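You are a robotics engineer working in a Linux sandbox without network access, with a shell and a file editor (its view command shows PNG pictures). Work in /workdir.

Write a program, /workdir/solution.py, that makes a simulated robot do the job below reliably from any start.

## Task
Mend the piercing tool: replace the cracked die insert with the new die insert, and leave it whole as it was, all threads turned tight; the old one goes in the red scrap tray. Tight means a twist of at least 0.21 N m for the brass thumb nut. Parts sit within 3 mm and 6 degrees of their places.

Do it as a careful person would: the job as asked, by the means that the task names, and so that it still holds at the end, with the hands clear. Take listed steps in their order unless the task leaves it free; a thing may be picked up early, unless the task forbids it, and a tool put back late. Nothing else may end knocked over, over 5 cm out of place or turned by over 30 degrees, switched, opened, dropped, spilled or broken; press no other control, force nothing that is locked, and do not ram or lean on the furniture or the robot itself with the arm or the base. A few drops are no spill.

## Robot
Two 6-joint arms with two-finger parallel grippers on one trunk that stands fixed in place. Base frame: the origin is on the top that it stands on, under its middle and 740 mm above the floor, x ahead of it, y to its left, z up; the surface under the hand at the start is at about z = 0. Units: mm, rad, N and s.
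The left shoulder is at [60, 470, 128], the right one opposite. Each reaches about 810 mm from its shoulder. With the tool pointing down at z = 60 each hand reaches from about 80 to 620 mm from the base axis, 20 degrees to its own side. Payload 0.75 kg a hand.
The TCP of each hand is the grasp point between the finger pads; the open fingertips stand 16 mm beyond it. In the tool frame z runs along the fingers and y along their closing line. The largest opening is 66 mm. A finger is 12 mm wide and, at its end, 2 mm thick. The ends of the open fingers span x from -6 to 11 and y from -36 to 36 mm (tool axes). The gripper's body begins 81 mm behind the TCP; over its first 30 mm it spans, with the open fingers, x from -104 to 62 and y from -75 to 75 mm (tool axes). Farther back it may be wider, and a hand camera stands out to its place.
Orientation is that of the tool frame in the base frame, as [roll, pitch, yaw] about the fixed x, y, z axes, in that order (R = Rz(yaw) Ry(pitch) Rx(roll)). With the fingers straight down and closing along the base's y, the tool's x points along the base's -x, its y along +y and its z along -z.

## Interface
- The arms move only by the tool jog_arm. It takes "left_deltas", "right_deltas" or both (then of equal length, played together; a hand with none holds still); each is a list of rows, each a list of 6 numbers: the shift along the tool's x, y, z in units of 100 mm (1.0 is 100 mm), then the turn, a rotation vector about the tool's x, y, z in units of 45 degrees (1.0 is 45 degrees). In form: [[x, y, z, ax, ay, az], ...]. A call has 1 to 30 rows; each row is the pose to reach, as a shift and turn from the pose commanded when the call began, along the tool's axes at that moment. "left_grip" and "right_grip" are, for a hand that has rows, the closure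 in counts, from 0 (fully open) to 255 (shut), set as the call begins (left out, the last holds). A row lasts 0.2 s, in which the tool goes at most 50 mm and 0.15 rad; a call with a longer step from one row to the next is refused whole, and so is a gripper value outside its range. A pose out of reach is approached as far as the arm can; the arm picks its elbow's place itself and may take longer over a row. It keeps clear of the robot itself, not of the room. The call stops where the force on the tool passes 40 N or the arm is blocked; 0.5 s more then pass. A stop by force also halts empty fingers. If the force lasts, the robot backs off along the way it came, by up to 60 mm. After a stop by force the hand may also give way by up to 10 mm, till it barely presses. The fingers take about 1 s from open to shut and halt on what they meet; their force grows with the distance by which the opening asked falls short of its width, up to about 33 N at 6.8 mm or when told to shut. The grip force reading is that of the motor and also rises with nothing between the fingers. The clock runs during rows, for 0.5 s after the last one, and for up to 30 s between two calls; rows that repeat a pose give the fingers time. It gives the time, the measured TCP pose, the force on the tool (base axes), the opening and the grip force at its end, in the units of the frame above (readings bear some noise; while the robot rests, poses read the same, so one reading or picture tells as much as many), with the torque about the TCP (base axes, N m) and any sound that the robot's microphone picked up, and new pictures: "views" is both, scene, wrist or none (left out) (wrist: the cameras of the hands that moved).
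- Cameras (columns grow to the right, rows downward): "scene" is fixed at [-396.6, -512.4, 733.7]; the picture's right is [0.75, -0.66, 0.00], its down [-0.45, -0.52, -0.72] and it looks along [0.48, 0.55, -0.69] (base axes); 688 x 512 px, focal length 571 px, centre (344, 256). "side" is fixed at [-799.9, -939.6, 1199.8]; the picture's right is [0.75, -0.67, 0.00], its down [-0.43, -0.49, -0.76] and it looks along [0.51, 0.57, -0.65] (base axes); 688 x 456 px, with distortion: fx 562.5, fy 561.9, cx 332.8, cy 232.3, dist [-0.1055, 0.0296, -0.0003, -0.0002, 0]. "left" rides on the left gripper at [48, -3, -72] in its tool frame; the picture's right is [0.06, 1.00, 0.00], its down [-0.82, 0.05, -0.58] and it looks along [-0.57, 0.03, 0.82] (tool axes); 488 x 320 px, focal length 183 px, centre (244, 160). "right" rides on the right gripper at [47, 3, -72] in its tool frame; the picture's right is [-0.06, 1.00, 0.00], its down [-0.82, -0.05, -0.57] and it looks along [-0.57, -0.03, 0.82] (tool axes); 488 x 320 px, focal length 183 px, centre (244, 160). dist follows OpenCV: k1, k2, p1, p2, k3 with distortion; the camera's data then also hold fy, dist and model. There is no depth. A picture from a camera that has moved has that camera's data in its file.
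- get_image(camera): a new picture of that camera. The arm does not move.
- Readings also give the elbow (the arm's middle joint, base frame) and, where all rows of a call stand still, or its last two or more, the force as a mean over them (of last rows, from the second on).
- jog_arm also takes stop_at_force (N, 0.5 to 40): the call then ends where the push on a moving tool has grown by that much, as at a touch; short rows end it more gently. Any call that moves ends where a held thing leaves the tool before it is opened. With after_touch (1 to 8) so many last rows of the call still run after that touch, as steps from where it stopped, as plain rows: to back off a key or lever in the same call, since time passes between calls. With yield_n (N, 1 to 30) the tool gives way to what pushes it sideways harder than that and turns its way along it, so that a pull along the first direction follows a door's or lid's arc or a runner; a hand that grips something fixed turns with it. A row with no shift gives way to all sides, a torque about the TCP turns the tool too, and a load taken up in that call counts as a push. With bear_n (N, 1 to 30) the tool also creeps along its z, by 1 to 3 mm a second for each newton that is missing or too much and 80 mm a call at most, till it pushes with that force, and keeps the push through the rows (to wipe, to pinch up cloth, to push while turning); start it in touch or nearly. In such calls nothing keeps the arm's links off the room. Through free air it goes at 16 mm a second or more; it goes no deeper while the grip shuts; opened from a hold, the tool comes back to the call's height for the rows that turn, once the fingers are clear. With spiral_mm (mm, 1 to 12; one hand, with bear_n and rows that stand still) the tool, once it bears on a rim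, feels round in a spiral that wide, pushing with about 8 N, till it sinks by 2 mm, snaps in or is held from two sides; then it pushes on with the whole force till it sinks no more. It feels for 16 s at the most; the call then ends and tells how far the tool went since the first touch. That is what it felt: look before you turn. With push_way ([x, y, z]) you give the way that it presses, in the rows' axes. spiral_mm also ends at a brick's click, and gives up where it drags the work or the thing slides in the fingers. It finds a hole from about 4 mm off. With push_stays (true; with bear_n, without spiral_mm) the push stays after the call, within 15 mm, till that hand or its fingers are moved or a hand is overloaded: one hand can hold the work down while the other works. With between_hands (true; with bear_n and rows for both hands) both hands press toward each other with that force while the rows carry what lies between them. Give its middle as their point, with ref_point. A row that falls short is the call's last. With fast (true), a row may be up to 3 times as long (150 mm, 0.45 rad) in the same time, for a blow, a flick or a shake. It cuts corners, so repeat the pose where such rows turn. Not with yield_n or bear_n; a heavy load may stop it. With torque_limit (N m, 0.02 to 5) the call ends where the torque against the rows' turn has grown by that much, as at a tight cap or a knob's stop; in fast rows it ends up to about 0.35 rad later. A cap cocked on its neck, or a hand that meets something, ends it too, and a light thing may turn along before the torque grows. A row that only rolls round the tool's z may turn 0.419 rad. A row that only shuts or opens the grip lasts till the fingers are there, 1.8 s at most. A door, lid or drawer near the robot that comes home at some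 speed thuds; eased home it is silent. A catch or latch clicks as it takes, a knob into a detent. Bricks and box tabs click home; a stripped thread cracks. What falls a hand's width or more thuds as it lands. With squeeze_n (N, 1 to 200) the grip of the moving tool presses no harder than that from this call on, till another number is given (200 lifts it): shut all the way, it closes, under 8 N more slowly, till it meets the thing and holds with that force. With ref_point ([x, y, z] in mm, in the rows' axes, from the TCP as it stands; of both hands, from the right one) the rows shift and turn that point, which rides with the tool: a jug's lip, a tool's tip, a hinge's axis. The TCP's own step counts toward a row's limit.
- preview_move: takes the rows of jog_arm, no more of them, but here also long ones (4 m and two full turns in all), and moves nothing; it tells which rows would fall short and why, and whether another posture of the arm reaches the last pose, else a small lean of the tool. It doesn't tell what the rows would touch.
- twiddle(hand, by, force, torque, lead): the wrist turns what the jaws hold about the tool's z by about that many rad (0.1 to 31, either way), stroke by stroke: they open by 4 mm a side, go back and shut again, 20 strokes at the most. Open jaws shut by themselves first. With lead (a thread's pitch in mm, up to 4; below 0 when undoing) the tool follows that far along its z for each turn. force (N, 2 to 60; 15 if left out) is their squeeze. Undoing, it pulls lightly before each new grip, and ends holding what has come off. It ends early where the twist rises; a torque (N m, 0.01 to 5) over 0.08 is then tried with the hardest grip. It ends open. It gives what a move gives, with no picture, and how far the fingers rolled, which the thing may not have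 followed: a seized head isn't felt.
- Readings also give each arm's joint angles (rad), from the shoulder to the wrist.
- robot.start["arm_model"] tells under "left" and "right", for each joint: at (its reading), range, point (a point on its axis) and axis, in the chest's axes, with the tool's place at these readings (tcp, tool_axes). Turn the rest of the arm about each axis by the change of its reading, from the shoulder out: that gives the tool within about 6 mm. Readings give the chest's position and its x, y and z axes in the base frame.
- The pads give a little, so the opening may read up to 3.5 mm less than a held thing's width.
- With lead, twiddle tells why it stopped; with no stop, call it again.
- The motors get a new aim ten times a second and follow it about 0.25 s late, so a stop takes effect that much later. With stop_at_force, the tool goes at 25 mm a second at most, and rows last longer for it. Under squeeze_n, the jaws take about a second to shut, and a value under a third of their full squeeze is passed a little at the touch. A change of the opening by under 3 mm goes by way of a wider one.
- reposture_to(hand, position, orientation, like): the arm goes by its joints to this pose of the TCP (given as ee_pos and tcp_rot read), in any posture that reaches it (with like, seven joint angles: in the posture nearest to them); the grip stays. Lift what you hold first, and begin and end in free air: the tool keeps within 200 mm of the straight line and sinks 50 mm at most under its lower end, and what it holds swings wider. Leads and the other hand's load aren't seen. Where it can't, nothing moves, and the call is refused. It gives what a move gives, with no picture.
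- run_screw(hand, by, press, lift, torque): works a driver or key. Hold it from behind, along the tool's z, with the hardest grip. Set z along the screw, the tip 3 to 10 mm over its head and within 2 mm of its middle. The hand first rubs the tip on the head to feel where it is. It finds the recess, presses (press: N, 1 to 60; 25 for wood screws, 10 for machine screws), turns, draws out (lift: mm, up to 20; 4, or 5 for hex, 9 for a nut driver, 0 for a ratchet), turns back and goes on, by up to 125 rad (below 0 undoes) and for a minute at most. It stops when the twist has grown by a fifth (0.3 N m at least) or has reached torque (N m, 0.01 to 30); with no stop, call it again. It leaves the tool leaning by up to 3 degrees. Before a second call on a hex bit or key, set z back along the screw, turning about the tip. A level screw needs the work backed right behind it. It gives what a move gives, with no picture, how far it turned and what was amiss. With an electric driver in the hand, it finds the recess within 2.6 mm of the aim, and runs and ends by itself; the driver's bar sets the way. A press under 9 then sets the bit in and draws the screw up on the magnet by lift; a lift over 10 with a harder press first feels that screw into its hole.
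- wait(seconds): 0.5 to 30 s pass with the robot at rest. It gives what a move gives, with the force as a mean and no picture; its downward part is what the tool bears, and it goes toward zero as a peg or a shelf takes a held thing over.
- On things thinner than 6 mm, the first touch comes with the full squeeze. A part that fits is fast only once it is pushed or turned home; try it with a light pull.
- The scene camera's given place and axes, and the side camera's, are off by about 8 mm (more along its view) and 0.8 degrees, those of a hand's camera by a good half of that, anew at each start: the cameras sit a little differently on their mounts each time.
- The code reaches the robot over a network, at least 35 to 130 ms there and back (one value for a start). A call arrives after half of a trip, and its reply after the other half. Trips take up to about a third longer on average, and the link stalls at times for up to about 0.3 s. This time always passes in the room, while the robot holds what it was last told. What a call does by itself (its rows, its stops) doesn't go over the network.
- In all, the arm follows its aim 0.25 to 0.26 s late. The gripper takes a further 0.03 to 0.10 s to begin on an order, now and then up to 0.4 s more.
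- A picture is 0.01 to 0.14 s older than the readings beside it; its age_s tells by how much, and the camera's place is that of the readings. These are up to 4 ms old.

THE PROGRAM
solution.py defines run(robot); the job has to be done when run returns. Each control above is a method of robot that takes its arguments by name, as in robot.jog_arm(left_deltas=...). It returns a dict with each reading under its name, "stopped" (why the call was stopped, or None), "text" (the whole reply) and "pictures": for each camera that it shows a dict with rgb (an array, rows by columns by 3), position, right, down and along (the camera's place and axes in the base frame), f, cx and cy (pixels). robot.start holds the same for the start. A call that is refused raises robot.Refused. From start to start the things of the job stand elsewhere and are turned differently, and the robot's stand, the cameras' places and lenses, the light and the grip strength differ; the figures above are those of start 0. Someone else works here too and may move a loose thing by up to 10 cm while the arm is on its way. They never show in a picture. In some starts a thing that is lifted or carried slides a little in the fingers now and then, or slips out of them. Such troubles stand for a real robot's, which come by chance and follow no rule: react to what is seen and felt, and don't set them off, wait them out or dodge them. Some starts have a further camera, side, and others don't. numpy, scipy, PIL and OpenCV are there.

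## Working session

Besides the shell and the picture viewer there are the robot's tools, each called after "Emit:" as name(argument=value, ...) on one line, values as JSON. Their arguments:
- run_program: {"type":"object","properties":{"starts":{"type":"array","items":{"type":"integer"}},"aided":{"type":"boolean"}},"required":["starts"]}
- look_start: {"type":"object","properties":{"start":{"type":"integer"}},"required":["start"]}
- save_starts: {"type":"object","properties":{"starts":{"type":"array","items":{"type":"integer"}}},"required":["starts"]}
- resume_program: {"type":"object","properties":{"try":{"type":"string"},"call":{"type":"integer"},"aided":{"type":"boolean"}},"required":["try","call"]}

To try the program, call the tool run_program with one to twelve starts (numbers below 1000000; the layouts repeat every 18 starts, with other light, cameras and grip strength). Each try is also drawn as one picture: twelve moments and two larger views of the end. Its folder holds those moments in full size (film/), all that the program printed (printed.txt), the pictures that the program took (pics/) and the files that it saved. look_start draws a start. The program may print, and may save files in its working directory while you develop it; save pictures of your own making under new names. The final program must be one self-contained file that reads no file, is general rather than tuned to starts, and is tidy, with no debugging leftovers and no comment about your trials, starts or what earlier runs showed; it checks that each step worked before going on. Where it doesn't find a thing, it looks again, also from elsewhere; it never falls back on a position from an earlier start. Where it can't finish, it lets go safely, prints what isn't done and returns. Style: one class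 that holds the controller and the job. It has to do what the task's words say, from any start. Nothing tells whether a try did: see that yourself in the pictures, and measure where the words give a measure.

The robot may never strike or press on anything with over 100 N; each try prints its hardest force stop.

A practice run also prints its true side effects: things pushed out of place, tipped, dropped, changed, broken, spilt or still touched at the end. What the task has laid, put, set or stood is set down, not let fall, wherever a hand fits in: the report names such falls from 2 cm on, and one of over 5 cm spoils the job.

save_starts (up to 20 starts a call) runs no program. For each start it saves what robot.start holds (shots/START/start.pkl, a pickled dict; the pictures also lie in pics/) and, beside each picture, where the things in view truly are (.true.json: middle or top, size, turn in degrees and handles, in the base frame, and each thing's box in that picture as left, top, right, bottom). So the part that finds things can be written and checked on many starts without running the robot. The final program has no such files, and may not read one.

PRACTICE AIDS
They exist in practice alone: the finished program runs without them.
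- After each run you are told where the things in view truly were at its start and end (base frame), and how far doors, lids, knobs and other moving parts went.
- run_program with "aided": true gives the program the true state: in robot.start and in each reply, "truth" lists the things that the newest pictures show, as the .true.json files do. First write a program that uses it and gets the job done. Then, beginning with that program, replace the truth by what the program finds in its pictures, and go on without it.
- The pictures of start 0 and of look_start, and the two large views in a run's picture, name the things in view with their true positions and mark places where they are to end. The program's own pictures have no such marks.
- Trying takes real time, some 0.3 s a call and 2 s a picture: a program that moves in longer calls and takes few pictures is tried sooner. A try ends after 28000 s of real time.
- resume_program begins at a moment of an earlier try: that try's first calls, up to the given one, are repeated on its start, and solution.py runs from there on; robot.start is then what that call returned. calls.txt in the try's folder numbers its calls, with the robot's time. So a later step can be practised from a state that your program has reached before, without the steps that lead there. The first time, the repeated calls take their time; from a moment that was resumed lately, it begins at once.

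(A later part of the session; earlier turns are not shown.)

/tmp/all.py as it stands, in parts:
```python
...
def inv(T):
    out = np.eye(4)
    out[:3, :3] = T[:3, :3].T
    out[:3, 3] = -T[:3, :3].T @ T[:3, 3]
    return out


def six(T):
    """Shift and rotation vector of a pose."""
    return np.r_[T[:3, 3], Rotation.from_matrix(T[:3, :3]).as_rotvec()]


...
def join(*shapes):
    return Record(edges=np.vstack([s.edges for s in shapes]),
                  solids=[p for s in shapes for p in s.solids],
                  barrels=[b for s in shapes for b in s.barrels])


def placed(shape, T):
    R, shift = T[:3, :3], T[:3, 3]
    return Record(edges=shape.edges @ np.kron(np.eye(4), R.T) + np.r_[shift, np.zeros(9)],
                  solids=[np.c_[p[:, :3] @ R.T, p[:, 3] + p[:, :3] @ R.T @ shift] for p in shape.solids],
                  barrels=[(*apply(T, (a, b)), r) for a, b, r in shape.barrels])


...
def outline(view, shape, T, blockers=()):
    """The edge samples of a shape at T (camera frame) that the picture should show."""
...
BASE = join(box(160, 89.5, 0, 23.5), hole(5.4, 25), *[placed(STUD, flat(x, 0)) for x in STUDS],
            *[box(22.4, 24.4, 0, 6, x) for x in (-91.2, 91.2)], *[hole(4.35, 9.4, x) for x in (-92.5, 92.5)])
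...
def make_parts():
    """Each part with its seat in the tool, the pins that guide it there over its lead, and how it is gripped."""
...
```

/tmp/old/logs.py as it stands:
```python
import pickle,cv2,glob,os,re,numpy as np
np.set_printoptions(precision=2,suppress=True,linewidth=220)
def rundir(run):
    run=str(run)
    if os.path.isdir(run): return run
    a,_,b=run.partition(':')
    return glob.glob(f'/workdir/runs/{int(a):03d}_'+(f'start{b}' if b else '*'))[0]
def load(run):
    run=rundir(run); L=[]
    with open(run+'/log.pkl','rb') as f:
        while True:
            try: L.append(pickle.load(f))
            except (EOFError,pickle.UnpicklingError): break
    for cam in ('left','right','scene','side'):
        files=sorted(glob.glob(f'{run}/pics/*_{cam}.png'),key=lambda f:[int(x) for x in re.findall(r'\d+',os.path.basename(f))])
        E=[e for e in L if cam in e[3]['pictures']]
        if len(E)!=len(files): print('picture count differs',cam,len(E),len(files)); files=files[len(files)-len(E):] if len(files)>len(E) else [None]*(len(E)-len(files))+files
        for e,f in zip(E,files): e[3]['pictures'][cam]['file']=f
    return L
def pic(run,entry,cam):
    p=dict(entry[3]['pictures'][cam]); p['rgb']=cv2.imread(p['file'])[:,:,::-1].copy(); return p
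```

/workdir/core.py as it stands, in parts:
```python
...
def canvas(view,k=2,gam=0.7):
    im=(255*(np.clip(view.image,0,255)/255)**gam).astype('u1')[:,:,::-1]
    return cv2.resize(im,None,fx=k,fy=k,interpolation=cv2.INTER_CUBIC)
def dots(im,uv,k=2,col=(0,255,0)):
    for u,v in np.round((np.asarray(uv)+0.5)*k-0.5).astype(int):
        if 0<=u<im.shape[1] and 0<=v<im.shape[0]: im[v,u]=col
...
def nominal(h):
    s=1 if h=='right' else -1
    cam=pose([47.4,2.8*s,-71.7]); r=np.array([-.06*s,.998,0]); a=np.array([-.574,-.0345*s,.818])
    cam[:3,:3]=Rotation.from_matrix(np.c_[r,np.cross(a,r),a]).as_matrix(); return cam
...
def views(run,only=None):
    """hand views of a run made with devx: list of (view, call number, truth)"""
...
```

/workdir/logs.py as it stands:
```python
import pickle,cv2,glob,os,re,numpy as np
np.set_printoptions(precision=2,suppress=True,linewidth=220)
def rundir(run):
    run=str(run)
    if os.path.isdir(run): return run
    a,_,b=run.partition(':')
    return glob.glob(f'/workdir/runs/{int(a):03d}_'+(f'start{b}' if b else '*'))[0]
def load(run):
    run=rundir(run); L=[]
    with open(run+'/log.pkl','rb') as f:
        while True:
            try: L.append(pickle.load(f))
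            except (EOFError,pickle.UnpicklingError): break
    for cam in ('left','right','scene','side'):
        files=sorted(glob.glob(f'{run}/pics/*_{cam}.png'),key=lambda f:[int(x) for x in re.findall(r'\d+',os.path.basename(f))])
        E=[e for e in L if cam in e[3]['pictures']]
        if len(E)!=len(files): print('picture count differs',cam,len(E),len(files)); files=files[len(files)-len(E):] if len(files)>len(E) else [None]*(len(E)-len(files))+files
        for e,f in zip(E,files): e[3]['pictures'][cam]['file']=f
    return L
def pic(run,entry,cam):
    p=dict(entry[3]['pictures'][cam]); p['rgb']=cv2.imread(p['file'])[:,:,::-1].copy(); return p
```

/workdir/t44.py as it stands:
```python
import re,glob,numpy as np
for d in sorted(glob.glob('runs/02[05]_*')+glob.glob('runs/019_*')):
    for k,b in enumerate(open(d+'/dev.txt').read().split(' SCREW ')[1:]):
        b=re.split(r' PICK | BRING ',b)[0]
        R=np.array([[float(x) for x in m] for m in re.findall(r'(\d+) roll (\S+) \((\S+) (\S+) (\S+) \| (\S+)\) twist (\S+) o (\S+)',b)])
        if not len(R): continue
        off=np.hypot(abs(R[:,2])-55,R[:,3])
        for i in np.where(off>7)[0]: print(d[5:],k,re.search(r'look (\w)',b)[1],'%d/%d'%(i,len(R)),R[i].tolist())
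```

Emit:
run_program(starts=[90,91,92,94,96,97,98,99,100,103,105,106], aided=true)

```text
start 90: the program ran to its end; ended at 479 s after 224 calls; force stops 0; side effects: none; picture: runs/026_start90/film.png
truly, at the start (base frame, mm): new die insert middle [9.0, -334.0, 9.0], turned -44.0 degrees; stripper plate middle [130.0, 0.0, 53.0], turned -90.0 degrees; piercing punch middle [130.0, 0.0, 68.0], turned -90.0 degrees; spacer bush middle [130.0, -55.0, 36.0], turned -90.0 degrees; brass thumb nut middle [130.0, 55.0, 67.0], turned -90.0 degrees; brass thumb nut middle [130.0, -55.0, 67.0], turned -90.0 degrees; cracked die insert middle [130.0, 0.0, 34.0], turned -90.0 degrees; scrap tray top [130.0, 260.0, 4.0], turned -90.0 degrees; leaflet middle [428.0, 74.0, 133.0], turned -107.0 degrees; red scrap tray middle [130.0, 260.0, 15.0], turned -90.0 degrees
truly, at the end (base frame, mm): new die insert middle [9.0, -334.0, 9.0], turned -44.0 degrees; stripper plate middle [130.0, 0.0, 53.0], turned -90.0 degrees; piercing punch middle [201.0, -199.0, 30.0], turned -91.0 degrees; spacer bush middle [130.0, -55.0, 36.0], turned -90.0 degrees; brass thumb nut middle [130.0, 55.0, 67.0], turned -105.0 degrees; brass thumb nut middle [85.0, -148.0, 8.0], turned -75.0 degrees; cracked die insert middle [130.0, 0.0, 34.0], turned -90.0 degrees; scrap tray top [130.0, 260.0, 4.0], turned -90.0 degrees; red scrap tray middle [130.0, 260.0, 15.0], turned -90.0 degrees; leaflet middle [428.0, 74.0, 133.0], turned -107.0 degrees
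Trying again: the fingers have no hold of the second thumb nut.
Trying again: the fingers have no hold of the second thumb nut.
Trying again: the fingers have no hold of the second thumb nut.
Trying again: the fingers have no hold of the second thumb nut.
Trying again: the fingers have no hold of the second thumb nut.
Trying again: the fingers have no hold of the second thumb nut.
Trying again: the fingers have no hold of the second thumb nut.
Trying again: the fingers have no hold of the second thumb nut.
Stopped, because a step keeps failing. Not done: take off the second thumb nut; take the stripper plate off; put the cracked insert in the scrap tray; fit the new die insert; fit the stripper plate; fit the first thumb nut; fit the second thumb nut; fit the punch; draw the hands back.

start 91: the program ran to its end; ended at 1346 s after 671 calls; force stops 0; side effects: none; picture: runs/026_start91/film.png
truly, at the start (base frame, mm): new die insert middle [217.0, 155.0, 9.0], turned -34.0 degrees; stripper plate middle [120.0, 50.0, 53.0], turned 90.0 degrees; piercing punch middle [120.0, 50.0, 68.0], turned 90.0 degrees; spacer bush middle [120.0, -5.0, 36.0], turned 90.0 degrees; spacer bush middle [120.0, 105.0, 36.0], turned 90.0 degrees; brass thumb nut middle [120.0, -5.0, 67.0], turned 90.0 degrees; brass thumb nut middle [120.0, 105.0, 67.0], turned 90.0 degrees; cracked die insert middle [120.0, 50.0, 34.0], turned 90.0 degrees; red scrap tray middle [120.0, -210.0, 15.0], turned 90.0 degrees
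truly, at the end (base frame, mm): new die insert middle [120.0, 50.0, 34.0], turned -90.0 degrees; stripper plate middle [120.0, 49.0, 53.0], turned 90.0 degrees; piercing punch middle [120.0, 49.0, 68.0], turned 90.0 degrees; spacer bush middle [120.0, -5.0, 36.0], turned 90.0 degrees; spacer bush middle [120.0, 105.0, 36.0], turned 90.0 degrees; brass thumb nut middle [120.0, -5.0, 67.0], turned -55.0 degrees; brass thumb nut middle [120.0, 105.0, 67.0], turned 46.0 degrees; cracked die insert middle [120.0, -189.0, 13.0], turned 90.0 degrees; scrap tray top [120.0, -210.0, 4.0], turned 90.0 degrees; red scrap tray middle [120.0, -210.0, 15.0], turned 90.0 degrees

start 92: the program ran to its end; ended at 1328 s after 656 calls; force stops 0; side effects: none; picture: runs/026_start92/film.png
truly, at the start (base frame, mm): new die insert middle [96.0, -181.0, 9.0], turned 156.0 degrees; stripper plate middle [180.0, -50.0, 53.0], turned -90.0 degrees; piercing punch middle [180.0, -50.0, 68.0], turned -90.0 degrees; spacer bush middle [180.0, 5.0, 36.0], turned -90.0 degrees; spacer bush middle [180.0, -105.0, 36.0], turned -90.0 degrees; brass thumb nut middle [180.0, 5.0, 67.0], turned -90.0 degrees; brass thumb nut middle [180.0, -105.0, 67.0], turned -90.0 degrees; cracked die insert middle [180.0, -50.0, 34.0], turned -90.0 degrees; scrap tray top [180.0, 210.0, 4.0], turned -90.0 degrees; leaflet middle [436.0, -137.0, 133.0], turned -106.0 degrees; red scrap tray middle [180.0, 210.0, 15.0], turned -90.0 degrees
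truly, at the end (base frame, mm): new die insert middle [180.0, -50.0, 34.0], turned -90.0 degrees; stripper plate middle [180.0, -51.0, 53.0], turned -90.0 degrees; piercing punch middle [181.0, -50.0, 68.0], turned -90.0 degrees; spacer bush middle [180.0, 5.0, 36.0], turned -90.0 degrees; spacer bush middle [180.0, -105.0, 36.0], turned -90.0 degrees; brass thumb nut middle [180.0, 5.0, 67.0], turned 29.0 degrees; brass thumb nut middle [180.0, -105.0, 67.0], turned -93.0 degrees; cracked die insert middle [180.0, 229.0, 13.0], turned -45.0 degrees; scrap tray top [180.0, 209.0, 4.0], turned -90.0 degrees; red scrap tray middle [180.0, 209.0, 15.0], turned -90.0 degrees; leaflet middle [436.0, -137.0, 133.0], turned -106.0 degrees

start 94: the program ran to its end; ended at 1481 s after 748 calls; force stops 0; side effects: none; picture: runs/026_start94/film.png
truly, at the start (base frame, mm): new die insert middle [116.0, -321.0, 9.0], turned -167.0 degrees; stripper plate middle [130.0, 0.0, 53.0], turned -90.0 degrees; piercing punch middle [130.0, 0.0, 68.0], turned -90.0 degrees; spacer bush middle [130.0, 55.0, 36.0], turned -90.0 degrees; spacer bush middle [130.0, -55.0, 36.0], turned -90.0 degrees; brass thumb nut middle [130.0, 55.0, 67.0], turned -90.0 degrees; brass thumb nut middle [130.0, -55.0, 67.0], turned -90.0 degrees; cracked die insert middle [130.0, 0.0, 34.0], turned -90.0 degrees; scrap tray top [130.0, 260.0, 4.0], turned -90.0 degrees; leaflet middle [424.0, -119.0, 133.0], turned -76.0 degrees; red scrap tray middle [130.0, 260.0, 15.0], turned -90.0 degrees
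truly, at the end (base frame, mm): new die insert middle [130.0, 0.0, 34.0], turned 90.0 degrees; stripper plate middle [130.0, -1.0, 53.0], turned -90.0 degrees; piercing punch middle [129.0, 0.0, 68.0], turned -90.0 degrees; spacer bush middle [130.0, 55.0, 36.0], turned -90.0 degrees; spacer bush middle [130.0, -55.0, 36.0], turned -90.0 degrees; brass thumb nut middle [130.0, 55.0, 67.0], turned 71.0 degrees; brass thumb nut middle [130.0, -55.0, 67.0], turned -106.0 degrees; cracked die insert middle [131.0, 239.0, 13.0], turned -90.0 degrees; scrap tray top [130.0, 259.0, 4.0], turned -90.0 degrees; leaflet middle [424.0, -119.0, 133.0], turned -76.0 degrees; red scrap tray middle [130.0, 259.0, 15.0], turned -90.0 degrees

start 96: the program ran to its end; ended at 1315 s after 654 calls; force stops 0; side effects: none; picture: runs/026_start96/film.png
truly, at the start (base frame, mm): new die insert middle [27.0, -194.0, 9.0], turned -52.0 degrees; stripper plate middle [130.0, 0.0, 53.0], turned -90.0 degrees; piercing punch middle [130.0, 0.0, 68.0], turned -90.0 degrees; spacer bush middle [130.0, 55.0, 36.0], turned -90.0 degrees; spacer bush middle [130.0, -55.0, 36.0], turned -90.0 degrees; brass thumb nut middle [130.0, 55.0, 67.0], turned -90.0 degrees; brass thumb nut middle [130.0, -55.0, 67.0], turned -90.0 degrees; cracked die insert middle [130.0, 0.0, 34.0], turned -90.0 degrees; scrap tray top [130.0, 260.0, 4.0], turned -90.0 degrees; leaflet middle [417.0, 0.0, 133.0], turned -77.0 degrees; red scrap tray middle [130.0, 260.0, 15.0], turned -90.0 degrees
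truly, at the end (base frame, mm): new die insert middle [130.0, 0.0, 34.0], turned -90.0 degrees; stripper plate middle [130.0, 0.0, 53.0], turned -90.0 degrees; piercing punch middle [130.0, 0.0, 68.0], turned -90.0 degrees; spacer bush middle [130.0, 55.0, 36.0], turned -90.0 degrees; spacer bush middle [130.0, -55.0, 36.0], turned -90.0 degrees; brass thumb nut middle [130.0, 55.0, 67.0], turned -91.0 degrees; brass thumb nut middle [130.0, -55.0, 67.0], turned -88.0 degrees; cracked die insert middle [130.0, 237.0, 13.0], turned -90.0 degrees; scrap tray top [130.0, 260.0, 4.0], turned -90.0 degrees; red scrap tray middle [130.0, 260.0, 15.0], turned -90.0 degrees; leaflet middle [417.0, 0.0, 133.0], turned -77.0 degrees

start 97: the program ran to its end; ended at 1521 s after 728 calls; force stops 0; side effects: none; picture: runs/026_start97/film.png
truly, at the start (base frame, mm): new die insert middle [54.0, -264.0, 9.0], turned -65.0 degrees; stripper plate middle [130.0, 0.0, 53.0], turned -90.0 degrees; piercing punch middle [130.0, 0.0, 68.0], turned -90.0 degrees; spacer bush middle [130.0, 55.0, 36.0], turned -90.0 degrees; spacer bush middle [130.0, -55.0, 36.0], turned -90.0 degrees; brass thumb nut middle [130.0, 55.0, 67.0], turned -90.0 degrees; brass thumb nut middle [130.0, -55.0, 67.0], turned -90.0 degrees; cracked die insert middle [130.0, 0.0, 34.0], turned -90.0 degrees; scrap tray top [130.0, 260.0, 4.0], turned -90.0 degrees; leaflet middle [374.0, 66.0, 133.0], turned -107.0 degrees; red scrap tray middle [130.0, 260.0, 15.0], turned -90.0 degrees
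truly, at the end (base frame, mm): new die insert middle [130.0, 0.0, 34.0], turned 90.0 degrees; stripper plate middle [130.0, -1.0, 53.0], turned -90.0 degrees; piercing punch middle [130.0, -1.0, 68.0], turned -90.0 degrees; spacer bush middle [130.0, 55.0, 36.0], turned -90.0 degrees; spacer bush middle [130.0, -55.0, 36.0], turned -90.0 degrees; brass thumb nut middle [130.0, 55.0, 67.0], turned -91.0 degrees; brass thumb nut middle [130.0, -55.0, 67.0], turned -89.0 degrees; cracked die insert middle [131.0, 238.0, 13.0], turned -90.0 degrees; scrap tray top [130.0, 259.0, 4.0], turned -90.0 degrees; red scrap tray middle [130.0, 259.0, 15.0], turned -90.0 degrees; leaflet middle [374.0, 66.0, 133.0], turned -107.0 degrees
Trying again: the new die insert isn't where it was.

start 98: the program ran to its end; ended at 1363 s after 672 calls; force stops 0; side effects: none; picture: runs/026_start98/film.png
truly, at the start (base frame, mm): new die insert middle [128.0, -231.0, 9.0], turned 68.0 degrees; stripper plate middle [130.0, 0.0, 53.0], turned -90.0 degrees; piercing punch middle [130.0, 0.0, 68.0], turned -90.0 degrees; spacer bush middle [130.0, 55.0, 36.0], turned -90.0 degrees; spacer bush middle [130.0, -55.0, 36.0], turned -90.0 degrees; brass thumb nut middle [130.0, 55.0, 67.0], turned -90.0 degrees; brass thumb nut middle [130.0, -55.0, 67.0], turned -90.0 degrees; cracked die insert middle [130.0, 0.0, 34.0], turned -90.0 degrees; scrap tray top [130.0, 260.0, 4.0], turned -90.0 degrees; leaflet middle [390.0, -100.0, 133.0], turned -72.0 degrees; red scrap tray middle [130.0, 260.0, 15.0], turned -90.0 degrees
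truly, at the end (base frame, mm): new die insert middle [130.0, 0.0, 34.0], turned 90.0 degrees; stripper plate middle [130.0, -1.0, 53.0], turned -90.0 degrees; piercing punch middle [130.0, 0.0, 68.0], turned -91.0 degrees; spacer bush middle [130.0, 55.0, 36.0], turned -90.0 degrees; spacer bush middle [130.0, -55.0, 36.0], turned -90.0 degrees; brass thumb nut middle [130.0, 55.0, 67.0], turned -127.0 degrees; brass thumb nut middle [130.0, -55.0, 67.0], turned -121.0 degrees; cracked die insert middle [131.0, 238.0, 13.0], turned -90.0 degrees; scrap tray top [130.0, 259.0, 4.0], turned -90.0 degrees; leaflet middle [390.0, -100.0, 133.0], turned -72.0 degrees; red scrap tray middle [130.0, 259.0, 15.0], turned -90.0 degrees

start 99: the program ran to its end; ended at 1382 s after 681 calls; force stops 0; side effects: none; picture: runs/026_start99/film.png
truly, at the start (base frame, mm): new die insert middle [82.0, -107.0, 9.0], turned 96.0 degrees; stripper plate middle [180.0, -50.0, 53.0], turned -90.0 degrees; piercing punch middle [180.0, -50.0, 68.0], turned -90.0 degrees; spacer bush middle [180.0, 5.0, 36.0], turned -90.0 degrees; spacer bush middle [180.0, -105.0, 36.0], turned -90.0 degrees; brass thumb nut middle [180.0, 5.0, 67.0], turned -90.0 degrees; brass thumb nut middle [180.0, -105.0, 67.0], turned -90.0 degrees; cracked die insert middle [180.0, -50.0, 34.0], turned -90.0 degrees; scrap tray top [180.0, 210.0, 4.0], turned -90.0 degrees; leaflet middle [426.0, -94.0, 133.0], turned -74.0 degrees; red scrap tray middle [180.0, 210.0, 15.0], turned -90.0 degrees
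truly, at the end (base frame, mm): new die insert middle [180.0, -50.0, 34.0], turned 90.0 degrees; stripper plate middle [180.0, -49.0, 53.0], turned -90.0 degrees; piercing punch middle [180.0, -50.0, 68.0], turned -90.0 degrees; spacer bush middle [180.0, 5.0, 36.0], turned -90.0 degrees; spacer bush middle [180.0, -105.0, 36.0], turned -90.0 degrees; brass thumb nut middle [180.0, 5.0, 67.0], turned 159.0 degrees; brass thumb nut middle [180.0, -105.0, 67.0], turned -132.0 degrees; cracked die insert middle [180.0, 229.0, 13.0], turned -45.0 degrees; scrap tray top [180.0, 209.0, 4.0], turned -90.0 degrees; red scrap tray middle [180.0, 209.0, 15.0], turned -90.0 degrees; leaflet middle [426.0, -94.0, 133.0], turned -74.0 degrees
Trying again: the first thumb nut slipped out of the fingers.

start 100: the program ran to its end; ended at 1281 s after 646 calls; force stops 0; side effects: none; picture: runs/026_start100/film.png
truly, at the start (base frame, mm): new die insert middle [292.0, -82.0, 9.0], turned 16.0 degrees; stripper plate middle [180.0, -50.0, 53.0], turned -90.0 degrees; piercing punch middle [180.0, -50.0, 68.0], turned -90.0 degrees; spacer bush middle [180.0, 5.0, 36.0], turned -90.0 degrees; spacer bush middle [180.0, -105.0, 36.0], turned -90.0 degrees; brass thumb nut middle [180.0, 5.0, 67.0], turned -90.0 degrees; brass thumb nut middle [180.0, -105.0, 67.0], turned -90.0 degrees; cracked die insert middle [180.0, -50.0, 34.0], turned -90.0 degrees; scrap tray top [180.0, 210.0, 4.0], turned -90.0 degrees; leaflet middle [491.0, -27.0, 133.0], turned -106.0 degrees; red scrap tray middle [180.0, 210.0, 15.0], turned -90.0 degrees
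truly, at the end (base frame, mm): new die insert middle [180.0, -50.0, 34.0], turned 90.0 degrees; stripper plate middle [180.0, -50.0, 53.0], turned -90.0 degrees; piercing punch middle [180.0, -49.0, 68.0], turned -90.0 degrees; spacer bush middle [180.0, 5.0, 36.0], turned -90.0 degrees; spacer bush middle [180.0, -105.0, 36.0], turned -90.0 degrees; brass thumb nut middle [180.0, 5.0, 67.0], turned 92.0 degrees; brass thumb nut middle [180.0, -105.0, 67.0], turned -95.0 degrees; cracked die insert middle [181.0, 229.0, 13.0], turned -45.0 degrees; scrap tray top [180.0, 209.0, 4.0], turned -90.0 degrees; red scrap tray middle [180.0, 209.0, 15.0], turned -90.0 degrees; leaflet middle [491.0, -27.0, 133.0], turned -106.0 degrees

start 103: the program ran to its end; ended at 1421 s after 682 calls; force stops 0; side effects: none; picture: runs/026_start103/film.png
truly, at the start (base frame, mm): new die insert middle [109.0, -228.0, 9.0], turned 47.0 degrees; stripper plate middle [180.0, -50.0, 53.0], turned -90.0 degrees; piercing punch middle [180.0, -50.0, 68.0], turned -90.0 degrees; spacer bush middle [180.0, 5.0, 36.0], turned -90.0 degrees; spacer bush middle [180.0, -105.0, 36.0], turned -90.0 degrees; brass thumb nut middle [180.0, 5.0, 67.0], turned -90.0 degrees; brass thumb nut middle [180.0, -105.0, 67.0], turned -90.0 degrees; cracked die insert middle [180.0, -50.0, 34.0], turned -90.0 degrees; scrap tray top [180.0, 210.0, 4.0], turned -90.0 degrees; leaflet middle [433.0, 7.0, 133.0], turned -87.0 degrees; red scrap tray middle [180.0, 210.0, 15.0], turned -90.0 degrees
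truly, at the end (base frame, mm): new die insert middle [180.0, -50.0, 34.0], turned 90.0 degrees; stripper plate middle [180.0, -50.0, 53.0], turned -90.0 degrees; piercing punch middle [180.0, -50.0, 68.0], turned -90.0 degrees; spacer bush middle [180.0, 5.0, 36.0], turned -90.0 degrees; spacer bush middle [180.0, -105.0, 36.0], turned -90.0 degrees; brass thumb nut middle [180.0, 5.0, 67.0], turned -106.0 degrees; brass thumb nut middle [180.0, -105.0, 67.0], turned -74.0 degrees; cracked die insert middle [179.0, 229.0, 13.0], turned -45.0 degrees; scrap tray top [180.0, 210.0, 4.0], turned -90.0 degrees; red scrap tray middle [180.0, 210.0, 15.0], turned -90.0 degrees; leaflet middle [433.0, 7.0, 133.0], turned -87.0 degrees
Trying again: the new die insert slipped out of the fingers.

start 105: the program ran to its end; ended at 1609 s after 707 calls; force stops 0; side effects: none; picture: runs/026_start105/film.png
truly, at the start (base frame, mm): new die insert middle [261.0, 173.0, 9.0], turned 104.0 degrees; stripper plate middle [120.0, 50.0, 53.0], turned 90.0 degrees; piercing punch middle [120.0, 50.0, 68.0], turned 90.0 degrees; spacer bush middle [120.0, -5.0, 36.0], turned 90.0 degrees; spacer bush middle [120.0, 105.0, 36.0], turned 90.0 degrees; brass thumb nut middle [120.0, -5.0, 67.0], turned 90.0 degrees; brass thumb nut middle [120.0, 105.0, 67.0], turned 90.0 degrees; cracked die insert middle [120.0, 50.0, 34.0], turned 90.0 degrees; scrap tray top [120.0, -210.0, 4.0], turned 90.0 degrees; red scrap tray middle [120.0, -210.0, 15.0], turned 90.0 degrees
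truly, at the end (base frame, mm): new die insert middle [120.0, 50.0, 34.0], turned 90.0 degrees; stripper plate middle [120.0, 49.0, 53.0], turned 90.0 degrees; piercing punch middle [120.0, 49.0, 68.0], turned 90.0 degrees; spacer bush middle [120.0, -5.0, 36.0], turned 90.0 degrees; spacer bush middle [120.0, 105.0, 36.0], turned 90.0 degrees; brass thumb nut middle [120.0, -5.0, 67.0], turned -36.0 degrees; brass thumb nut middle [120.0, 105.0, 67.0], turned 96.0 degrees; cracked die insert middle [120.0, -189.0, 13.0], turned 90.0 degrees; scrap tray top [120.0, -209.0, 4.0], turned 90.0 degrees; red scrap tray middle [120.0, -209.0, 15.0], turned 90.0 degrees
Trying again: the stripper plate slipped out of the fingers.

start 106: the program ran to its end; ended at 1402 s after 696 calls; force stops 0; side effects: none; picture: runs/026_start106/film.png
truly, at the start (base frame, mm): new die insert middle [426.0, 193.0, 9.0], turned -88.0 degrees; stripper plate middle [370.0, 0.0, 53.0], turned 90.0 degrees; piercing punch middle [370.0, 0.0, 68.0], turned 90.0 degrees; spacer bush middle [370.0, 55.0, 36.0], turned 90.0 degrees; brass thumb nut middle [370.0, -55.0, 67.0], turned 90.0 degrees; brass thumb nut middle [370.0, 55.0, 67.0], turned 90.0 degrees; cracked die insert middle [370.0, 0.0, 34.0], turned 90.0 degrees; scrap tray top [370.0, -260.0, 4.0], turned 90.0 degrees; leaflet middle [184.0, -66.0, 133.0], turned 92.0 degrees; red scrap tray middle [370.0, -260.0, 15.0], turned 90.0 degrees
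truly, at the end (base frame, mm): new die insert middle [370.0, 0.0, 34.0], turned -90.0 degrees; stripper plate middle [370.0, 0.0, 53.0], turned 90.0 degrees; piercing punch middle [371.0, -1.0, 68.0], turned 90.0 degrees; spacer bush middle [370.0, 55.0, 36.0], turned 90.0 degrees; brass thumb nut middle [370.0, -55.0, 67.0], turned 66.0 degrees; brass thumb nut middle [370.0, 55.0, 67.0], turned 62.0 degrees; cracked die insert middle [369.0, -239.0, 13.0], turned 45.0 degrees; scrap tray top [370.0, -260.0, 4.0], turned 90.0 degrees; red scrap tray middle [370.0, -260.0, 15.0], turned 90.0 degrees; leaflet middle [184.0, -66.0, 133.0], turned 92.0 degrees
Trying again: the hand doesn't get down to the punch.
```

```bash
cd /workdir; awk '/SCREW second/{c++} c>=1' runs/026_start90/dev.txt | head -50 | cut -c1-200; python3 t44.py; python3 rep.py 26 | cut -c1-400
```

```text
155 SCREW second thumb nut -1 cpu 42
155 REST right cpu 42
155 TRAVEL right (-405.8 -233.7 190.0 | 101.9) cpu 42
     156 move r 17 (-405.8 -233.7 190.0 | 101.9) miss [-0.6  1.  -0.7 -0.2 -0.6 -0.3] Fz -5 o 66.0
156 TRAVEL left (55.0 0.0 119.5 | -125.7) cpu 42
     158 move l 41 (55.0 0.0 119.5 | -125.7) miss [ 0.5  0.  -0.4  0.2 -0.4  0. ] Fz -4 o 66.0
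     159 look l 0.40 187 None
     160 move l 8 (55.0 0.0 82.5 | -125.7) miss [-0.1  0.6 -0.8  0.4 -0.   0.1] Fz -2 o 42.0
     161 look l 0.32 147 None
       nut 0.00 -> 0.00 TRUE [130.0, 55.0, 67.0] yaw -90.0 tilt 0
     162 move l 2 (55.0 0.0 78.5 | -125.7) miss [-0.2  0.3  0.3  0.1  0.   0. ] Fz 0 o 42.0
!! 163 screw InterruptedError('the fingers have no hold of the second thumb nut')
163 RECOVER cpu 43
     165 move l 7 (55.0 -5.0 121.2 | -125.7) miss [ 0.1  0.5 -0.5  0.1 -0.1  0.1] Fz -4 o 22.0
165 BRING second thumb nut None cpu 43
165 SCREW second thumb nut -1 cpu 43
165 REST right cpu 43
165 TRAVEL left (55.0 0.0 119.5 | -125.7) cpu 43
     166 move l 1 (55.0 0.0 119.5 | -125.7) miss [ 1.1  0.2 -0.8  0.  -0.1 -0. ] Fz -5 o 65.6
     167 look l 0.42 237 None
     168 move l 8 (55.0 0.0 82.5 | -125.7) miss [ 0.2 -0.4  1.3 -0.1  0.2  0. ] Fz 1 o 41.6
     169 look l 0.44 192 None
       nut 0.00 -> 0.00 TRUE [130.0, 55.0, 67.0] yaw -105.0 tilt 0
     170 move l 2 (55.0 0.0 78.5 | -125.7) miss [ 0.1 -0.2  0.5  0.  -0.1  0. ] Fz -2 o 41.6
!! 171 screw InterruptedError('the fingers have no hold of the second thumb nut')
171 RECOVER cpu 44
     173 move l 7 (55.0 -5.2 121.4 | -125.4) miss [-0.5  0.4 -1.1 -0.  -0.  -0. ] Fz -4 o 22.0
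173 BRING second thumb nut None cpu 44
173 SCREW second thumb nut -1 cpu 44
173 REST right cpu 44
173 TRAVEL left (55.0 0.0 119.5 | -125.7) cpu 44
     174 move l 1 (55.0 0.0 119.5 | -125.7) miss [-0.2 -0.7  0.4  0.1  0.1  0.1] Fz -2 o 65.6
     175 look l 0.43 234 None
     176 move l 8 (55.0 0.0 82.5 | -125.7) miss [-0.1 -0.1  0.9  0.1  0.  -0.1] Fz -1 o 41.6
     177 look l 0.43 184 None
       nut 0.00 -> 0.00 TRUE [130.0, 55.0, 67.0] yaw -105.0 tilt 0
     178 move l 2 (55.0 0.0 78.5 | -125.7) miss [-0.4 -0.1  0.7 -0.1  0.2 -0.1] Fz -2 o 41.6
!! 179 screw InterruptedError('the fingers have no hold of the second thumb nut')
179 RECOVER cpu 46
     181 move l 7 (55.6 -4.8 121.7 | -125.8) miss [ 0.8  0.7 -0.7 -0.  -0.1  0. ] Fz -4 o 22.0
181 BRING second thumb nut None cpu 46
181 SCREW second thumb nut -1 cpu 46
181 REST right cpu 46
181 TRAVEL left (55.0 0.0 119.5 | -125.7) cpu 46
     182 move l 1 (55.0 0.0 119.5 | -125.7) miss [-0.8  0.5  1.9 -0.1  0.2 -0.1] Fz -2 o 65.6
     183 look l 0.40 220 None
     184 move l 9 (55.0 0.0 82.5 | -125.7) miss [-0.2 -0.4 -0.8  0.2 -0.1  0.3] Fz -4 o 41.6
     185 look l 0.40 155 None
       nut 0.00 -> 0.00 TRUE [130.0, 55.0, 67.0] yaw -105.0 tilt 0
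     186 move l 2 (55.0 0.0 78.5 | -125.7) miss [-0.9 -0.2  1.8 -0.1  0.2  0. ] Fz -2 o 41.6
019_start45 1 l 5/18 [168.0, 4.43, 63.9, -29.5, 75.8, -116.3, 0.54, 40.9]
019_start45 2 r 17/27 [444.0, -2.0, -59.8, -23.0, 74.0, -82.7, -0.7, 41.8]
019_start49 2 r 17/43 [499.0, -1.99, -61.8, -21.9, 74.7, -83.4, -0.48, 41.8]
019_start49 3 l 15/41 [640.0, -4.45, 54.8, 8.5, 75.8, 130.7, -0.1, 41.4]
019_start52 0 r 2/18 [61.0, -4.45, -52.2, 17.6, 77.5, -97.6, -0.62, 21.8]
019_start52 0 r 3/18 [64.0, 4.4, -39.5, 29.0, 76.8, 14.0, 0.52, 42.1]
019_start52 0 r 5/18 [72.0, 4.44, -32.7, 39.0, 73.3, 13.5, 0.53, 39.8]
019_start52 0 r 7/18 [80.0, 4.44, -49.5, 7.5, 75.8, 10.5, 0.08, 41.7]
019_start52 1 l 3/18 [162.0, 4.44, 69.9, -21.5, 75.6, -95.5, 0.6, 42.5]
019_start52 1 l 13/18 [201.0, 4.45, 68.8, -21.8, 75.8, -95.4, 0.65, 42.1]
020_start38 1 l 1/20 [164.0, 4.44, 63.1, -30.1, 76.3, -117.9, 0.54, 40.5]
020_start38 1 l 3/20 [173.0, 4.44, 63.3, -30.0, 74.7, -117.3, 0.62, 41.0]
020_start38 3 l 11/24 [594.0, -4.44, 50.8, 32.9, 75.2, 129.7, -0.39, 40.2]
020_start42 1 l 1/20 [161.0, 4.43, 60.2, -30.9, 73.7, -120.4, 0.6, 43.5]
020_start43 0 r 1/20 [60.0, 4.43, -52.1, 35.9, 75.4, 38.2, 0.46, 39.4]
020_start43 0 r 3/20 [69.0, 4.45, -52.3, 36.1, 75.2, 37.9, 0.47, 38.8]
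020_start43 1 l 1/20 [164.0, 4.43, 59.5, -30.6, 75.8, -122.6, 0.55, 40.0]
020_start43 1 l 3/20 [171.0, 4.43, 61.4, -30.6, 76.3, -121.9, 0.75, 41.0]
020_start44 0 r 3/20 [81.0, 4.43, -52.8, 35.1, 75.3, 40.2, 0.48, 38.9]
020_start46 1 l 3/20 [164.0, 4.44, 63.0, -30.6, 74.7, -118.8, 0.42, 45.3]
020_start51 2 l 19/25 [508.0, -2.0, -49.4, -33.3, 75.2, 112.1, -0.31, 40.1]
020_start70 1 l 1/20 [154.0, 4.44, 70.6, -21.2, 75.1, -94.8, 0.56, 41.6]
020_start70 1 l 3/20 [162.0, 4.44, 68.8, -21.5, 75.5, -95.4, 0.45, 42.0]
020_start70 2 r 13/28 [427.0, -4.43, -67.5, -16.2, 74.5, -99.6, -0.36, 41.2]
020_start70 2 r 17/28 [442.0, -2.0, -64.3, -16.3, 74.4, -99.5, -0.33, 42.2]
020_start70 2 r 21/28 [460.0, -2.0, -67.5, -16.3, 75.2, -99.8, -0.41, 42.4]
025_start61 0 r 1/2 [56.0, 4.44, -52.7, 36.1, 74.6, 38.5, 0.87, 39.7]
025_start62 2 r 15/22 [425.0, -4.45, -61.2, -25.8, 76.1, -73.4, -0.59, 40.9]
025_start62 2 r 17/22 [433.0, -2.0, -59.8, -25.7, 74.1, -73.8, -0.72, 42.3]
025_start64 1 l 1/20 [160.0, 4.45, 62.6, -29.9, 75.8, -119.1, 0.44, 40.6]
025_start67 1 l 1/20 [158.0, 4.45, 60.9, -30.1, 75.4, -118.3, 0.46, 40.9]
025_start67 3 l 11/29 [550.0, -4.44, 49.0, 33.3, 73.3, 128.3, -0.61, 40.9]
025_start67 3 l 13/29 [559.0, -4.44, 50.0, 33.3, 74.4, 129.0, -0.47, 41.2]
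025_start73 2 r 19/27 [490.0, -2.0, -60.1, -22.3, 74.3, -84.5, -0.35, 41.6]
025_start76 2 r 0/4 [439.0, -4.45, -64.5, 19.1, 85.7, 122.8, 0.09, 0.0]
025_start76 2 r 1/4 [442.0, 1.45, -53.7, 29.2, 82.0, 43.9, 0.99, 43.5]
025_start76 3 r 11/26 [532.0, -4.44, -61.7, -26.8, 76.0, -71.7, -0.55, 41.0]
025_start76 3 r 19/26 [562.0, -2.0, -59.8, -26.7, 76.0, -71.6, -0.57, 41.0]
== 026_start100 calls 645 []
  mates pun1 new1 str1 fir1 sec1 pun1 | lifts [-2.1, -2.2, 0.3, -1.0, -2.0, -2.2] | downs [1, 2, 2, 2] | maxFz 24 | tight ['0.44', '0.43']
== 026_start103 calls 681 ["321 pick InterruptedError('the new die insert slipped out of the fingers"]
  mates pun1 new1 str1 fir2 sec1 pun1 | lifts [-0.2, 0.2, 1.4, -2.4, 0.3, -1.6] | downs [2, 2, 2, 1] | maxFz 20 | tight ['0.45', '0.45']
  held | 2 | str@367 0.93 [0.1 2.2 1. ] | fir@393 0.99 [-1.8  0.1 -0.1]
   ["stopped in row 11 (right hand): the held thing left the tool; the commanded pose is now the measured one']"]
== 026_start105 calls 707 ["278 pick InterruptedError('the stripper plate slipped out of the fingers"]
  mates pun1 new1 str2 fir1 sec1 pun1 | lifts [-1.9, 0.6, -3.1, -2.5, 0.3, -2.0] | downs [2, 2, 2, 2] | maxFz 23 | tight ['0.41', '0.43']
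  held | 4 | sec@261 0.77 [-0.6  2.3  4.9] | sec@263 0.94 [-0.4  2.1 -9.8] | str@388 0.87 [ 0.7 -0.9  4.7] | sec@545 0.80 [ 0.9 -0.2 -0.2]
   ["stopped in row 7 (left hand): the held thing left the tool; the commanded pose is now the measured one']"]
== 026_start106 calls 696 ['23 pick InterruptedError("the hand doesn\'t get down to the punch")']
  mates pun1 new1 str1 fir1 sec2 pun1 | lifts [-0.5, 1.6, -1.6, 3.2, 1.1, 0.2] | downs [2, 2, 2, 1] | maxFz 16 | tight ['0.44', '0.44']
  held | 4 | sec@277 0.87 [-1.   2.2  0.3] | str@375 0.88 [-0.1 -1.6  1.3] | fir@401 1.00 [-1.9 -0.4 -0.1] | pun@684 0.92 [-1.4  3.7  2. ]
== /026_start90 calls 224 ["163 screw InterruptedError('the fingers have no hold of the second thumb", "171 screw InterruptedError('the fingers have no hold of the second thumb", "179 screw InterruptedError('the fingers have no hold of the second thumb", "188 screw InterruptedError('the fingers have no hold of the second thumb", "196 screw InterruptedError('the fingers have no hold of the second t
  mates pun1 | lifts [-0.9, 0.6] | downs [2] | maxFz 22 | tight []
  held | 1 | fir@148 0.92 [-0.8  1.8  0.1]
  low ['scrap t 0.69']
== /026_start91 calls 671 []
  mates pun1 new1 str1 fir1 sec2 pun1 | lifts [-1.3, -1.6, -1.1, -1.8, -0.9, -2.2] | downs [2, 2, 2, 1] | maxFz 20 | tight ['0.42', '0.43']
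  held | 1 | sec@513 0.92 [ 2.1 -6.   6.2]
== /026_start92 calls 655 []
  mates pun1 new2 str1 fir1 sec1 pun1 | lifts [-1.0, -1.2, 0.5, -1.4, 1.4, -2.4] | downs [2, 1, 2, 2] | maxFz 28 | tight ['0.44', '0.42']
  held | 1 | fir@384 0.94 [ 1.4 -2.3 -0.4]
  low ['new die 0.69']
== /026_start94 calls 747 []
  mates pun1 new1 str1 fir2 sec1 pun1 | lifts [-0.7, -0.9, -1.2, -5.4, -2.1, -1.6] | downs [2, 2, 2, 2, 1] | maxFz 24 | tight ['0.46', '0.46']
  held | 3 | fir@158 0.95 [-1.1  1.7  0.1] | new@332 0.98 [-1.9  2.   0.9] | new@353 0.99 [-0.   2.5  2.6]
== /026_start96 calls 653 []
  mates pun1 new1 str1 fir1 sec1 pun1 | lifts [-0.7, -2.3, -2.3, -3.0, -2.8, -2.1] | downs [2, 2, 2, 1] | maxFz 21 | tight ['0.51', '0.46']
  held | 1 | fir@149 0.87 [-1.4  2.8  0.2]
== /026_start97 calls 727 ['311 pick InterruptedError("the new die insert isn\'t where it was")']
  mates pun1 new1 str2 fir1 sec1 pun5 | lifts [-1.4, -1.5, -0.1, -2.0, 0.1, -2.4] | downs [2, 2, 2, 1, 2] | maxFz 22 | tight ['0.45', '0.40']
  held | 1 | sec@548 0.90 [-1.7  0.1 -0. ]
  low ['new die 0.10']
== /026_start98 calls 671 []
  mates pun1 new1 str1 fir1 sec1 pun1 | lifts [0.0, -0.5, -2.0, -3.2, -2.1, -1.3] | downs [1, 2, 2, 2] | maxFz 30 | tight ['0.40', '0.42']
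  held | 4 | fir@146 0.79 [-0.8  1.8  8.8] | fir@148 0.75 [ 0.2 -1.4 -3. ] | str@348 0.98 [0.1 1.9 0.6] | fir@379 0.76 [ 1.9 -3.3 -0.4]
== /026_start99 calls 680 ["366 pick InterruptedError('the first thumb nut slipped out of the finger"]
  mates pun1 new1 str1 fir1 sec1 pun1 | lifts [0.0, -0.9, -0.8, -1.5, -1.4, -2.0] | downs [1, 2, 2, 2] | maxFz 25 | tight ['0.46', '0.46']
   ["stopped in row 10 (right hand): the held thing left the tool; the commanded pose is now the measured one']"]
```

```bash
cd /workdir && head -48 runs/026_start90/dev.txt | cut -c1-190; cat > t46.py <<'E'
from core import *
V=[v for v in views('26:90',range(0,170)) if v.hand=='left']
ims=[]
for v in V[:6]:
    seated=[k for k,(T,s) in v.things.items() if s]
    P=make_parts(); parts=[P[0],*P[1],*P[2:]]
    sh=join(BASE,*[placed(p.shape,p.seat) for p in parts if p.name in seated])
    im=canvas(v,1); dots(im,outline(v,sh,inv(v.T)@v.tool).uv,1); ims.append(im); print(v.n,v.located,six(inv(nominal('left'))@v.mount)*(1,1,1,57,57,57))
while len(ims)%2: ims.append(0*ims[0])
cv2.imwrite('v/a.png',np.vstack([np.hstack(ims[i:i+2]) for i in range(0,len(ims),2)]))
E
python3 t46.py
```

```text
0 SURVEY cpu 1
   leaflet 0.82 (428.0 73.6 0.0 | -106.8) ['0.07', '0.13']
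   leaflet 0.82 (428.0 73.6 0.0 | -106.8) ['0.07', '0.13']
0 REST left cpu 4
0 TRAVEL left (363.2 405.5 190.0 | 168.0) cpu 4
     1 move l 14 (363.2 405.5 190.0 | 168.0) miss [-0.  -0.1 -0.1  0.2  0.1  0.1] Fz -2 o 66.0
1 REST right cpu 4
1 TRAVEL right (363.2 -405.5 190.0 | -168.0) cpu 4
     2 move r 11 (363.2 -405.5 190.0 | -168.0) miss [ 0.3  0.4 -1.  -0.2  0.1  0. ] Fz 3 o 66.0
   leaflet 0.91 (428.6 72.6 0.0 | -106.5) ['0.08', '0.13']
4 LOCATE piercing tool  cpu 5
   sightings piercing tool ['0.89 (128.8 -0.1 -0.0 | 90.1)']
   sightings piercing tool ['0.86 (130.1 0.5 -0.0 | 89.9)']
   sightings piercing tool ['0.90 (128.8 -0.1 -0.0 | 90.1)']
   sightings piercing tool ['0.86 (130.1 0.5 -0.0 | 89.9)']
4 VISIT piercing tool  cpu 17
4 REST left cpu 17
4 TRAVEL right (-40.0 0.1 178.0 | 179.9) cpu 17
     5 move r 19 (-40.0 0.1 178.0 | 179.9) miss [-0.7  0.5 -1.2 -0.   0.2 -0. ] Fz -0 o 66.0
     6 look r 0.88 423 [-1.5 -5.8  0.4 -1.1  3.1  1.4]
   leaflet 0.93 (429.6 72.3 0.0 | -106.9) ['0.29', '0.13']
6 LOCATE scrap tray  cpu 22
   sightings scrap tray ['0.88 (128.2 262.0 -0.0 | 90.3)', '0.55 (108.4 241.5 -0.0 | 2.0)']
   sightings scrap tray ['0.87 (129.2 261.8 -0.0 | 89.9)', '0.68 (103.2 262.2 -0.0 | 89.0)', '0.64 (103.0 243.5 -0.0 | 89.5)']
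   sightings scrap tray ['0.88 (128.2 261.8 -0.0 | 90.4)', '0.60 (127.9 234.7 -0.0 | 89.8)']
   sightings scrap tray ['0.87 (129.0 261.6 -0.0 | 90.4)', '0.66 (102.9 243.1 -0.0 | 90.0)', '0.64 (102.9 261.6 -0.0 | 89.6)']
6 VISIT scrap tray  cpu 27
6 REST right cpu 27
6 TRAVEL right (-405.8 -233.7 190.0 | 101.9) cpu 27
     7 move r 18 (-405.8 -233.7 190.0 | 101.9) miss [ 0.3  0.6 -0.5 -0.  -0.1  0.1] Fz -2 o 66.0
7 VISIT piercing tool  cpu 27
7 TRAVEL left (40.0 -0.1 178.0 | -0.1) cpu 27
     8 move l 19 (40.0 -0.1 178.0 | -0.1) miss [ 1.2  2.5 -1.9  0.2 -0.1 -0.3] Fz -3 o 66.0
     9 look l 0.82 369 [-6.8 15.5  6.6  0.3 -0.6  2. ]
9 TRAVEL left (222.0 0.2 114.5 | 134.9) cpu 28
     11 move l 27 (222.0 0.2 114.5 | 134.9) miss [-0.2 -0.3  0.8  0.   0.   0.1] Fz 2 o 66.0
     12 look l 0.00 0 None
       measure scrap tray True 0.69 184 [-2.1 25.5 -0.8 -0.  -0.1  0.1] (126.1 287.3 -1.8 | 90.5) TRUE [130.0, 260.0, 15.0] yaw -90.0 tilt 0
12 LOCATE punch holder  cpu 29
   sightings punch holder ['0.97 (199.2 -201.9 0.0 | 89.9)']
   sightings punch holder ['0.98 (199.5 -201.2 -0.0 | -0.1)', '0.98 (199.5 -201.2 0.0 | -0.1)']
   sightings punch holder ['0.98 (199.2 -201.9 0.0 | 89.9)']
   sightings punch holder ['0.97 (199.5 -201.1 -0.0 | 0.1)', '0.98 (199.5 -201.1 0.0 | 0.1)']
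12 VISIT punch holder  cpu 31
12 REST left cpu 31
12 TRAVEL left (405.3 -235.1 190.0 | 77.9) cpu 31
     13 move l 14 (405.3 -235.1 190.0 | 77.9) miss [-0.1 -0.  -1.   0.2 -0.1 -0. ] Fz -3 o 66.0
13 TRAVEL right (-201.2 -70.4 104.6 | 134.9) cpu 31
9 True [ 0.67  0.16  0.11 -0.05  0.02  0.05]
12 False [ 0.67  0.16  0.11 -0.05  0.02  0.05]
159 False [ 0.67  0.16  0.11 -0.05  0.02  0.05]
161 False [ 0.67  0.16  0.11 -0.05  0.02  0.05]
167 False [ 0.67  0.16  0.11 -0.05  0.02  0.05]
169 False [ 0.67  0.16  0.11 -0.05  0.02  0.05]
```

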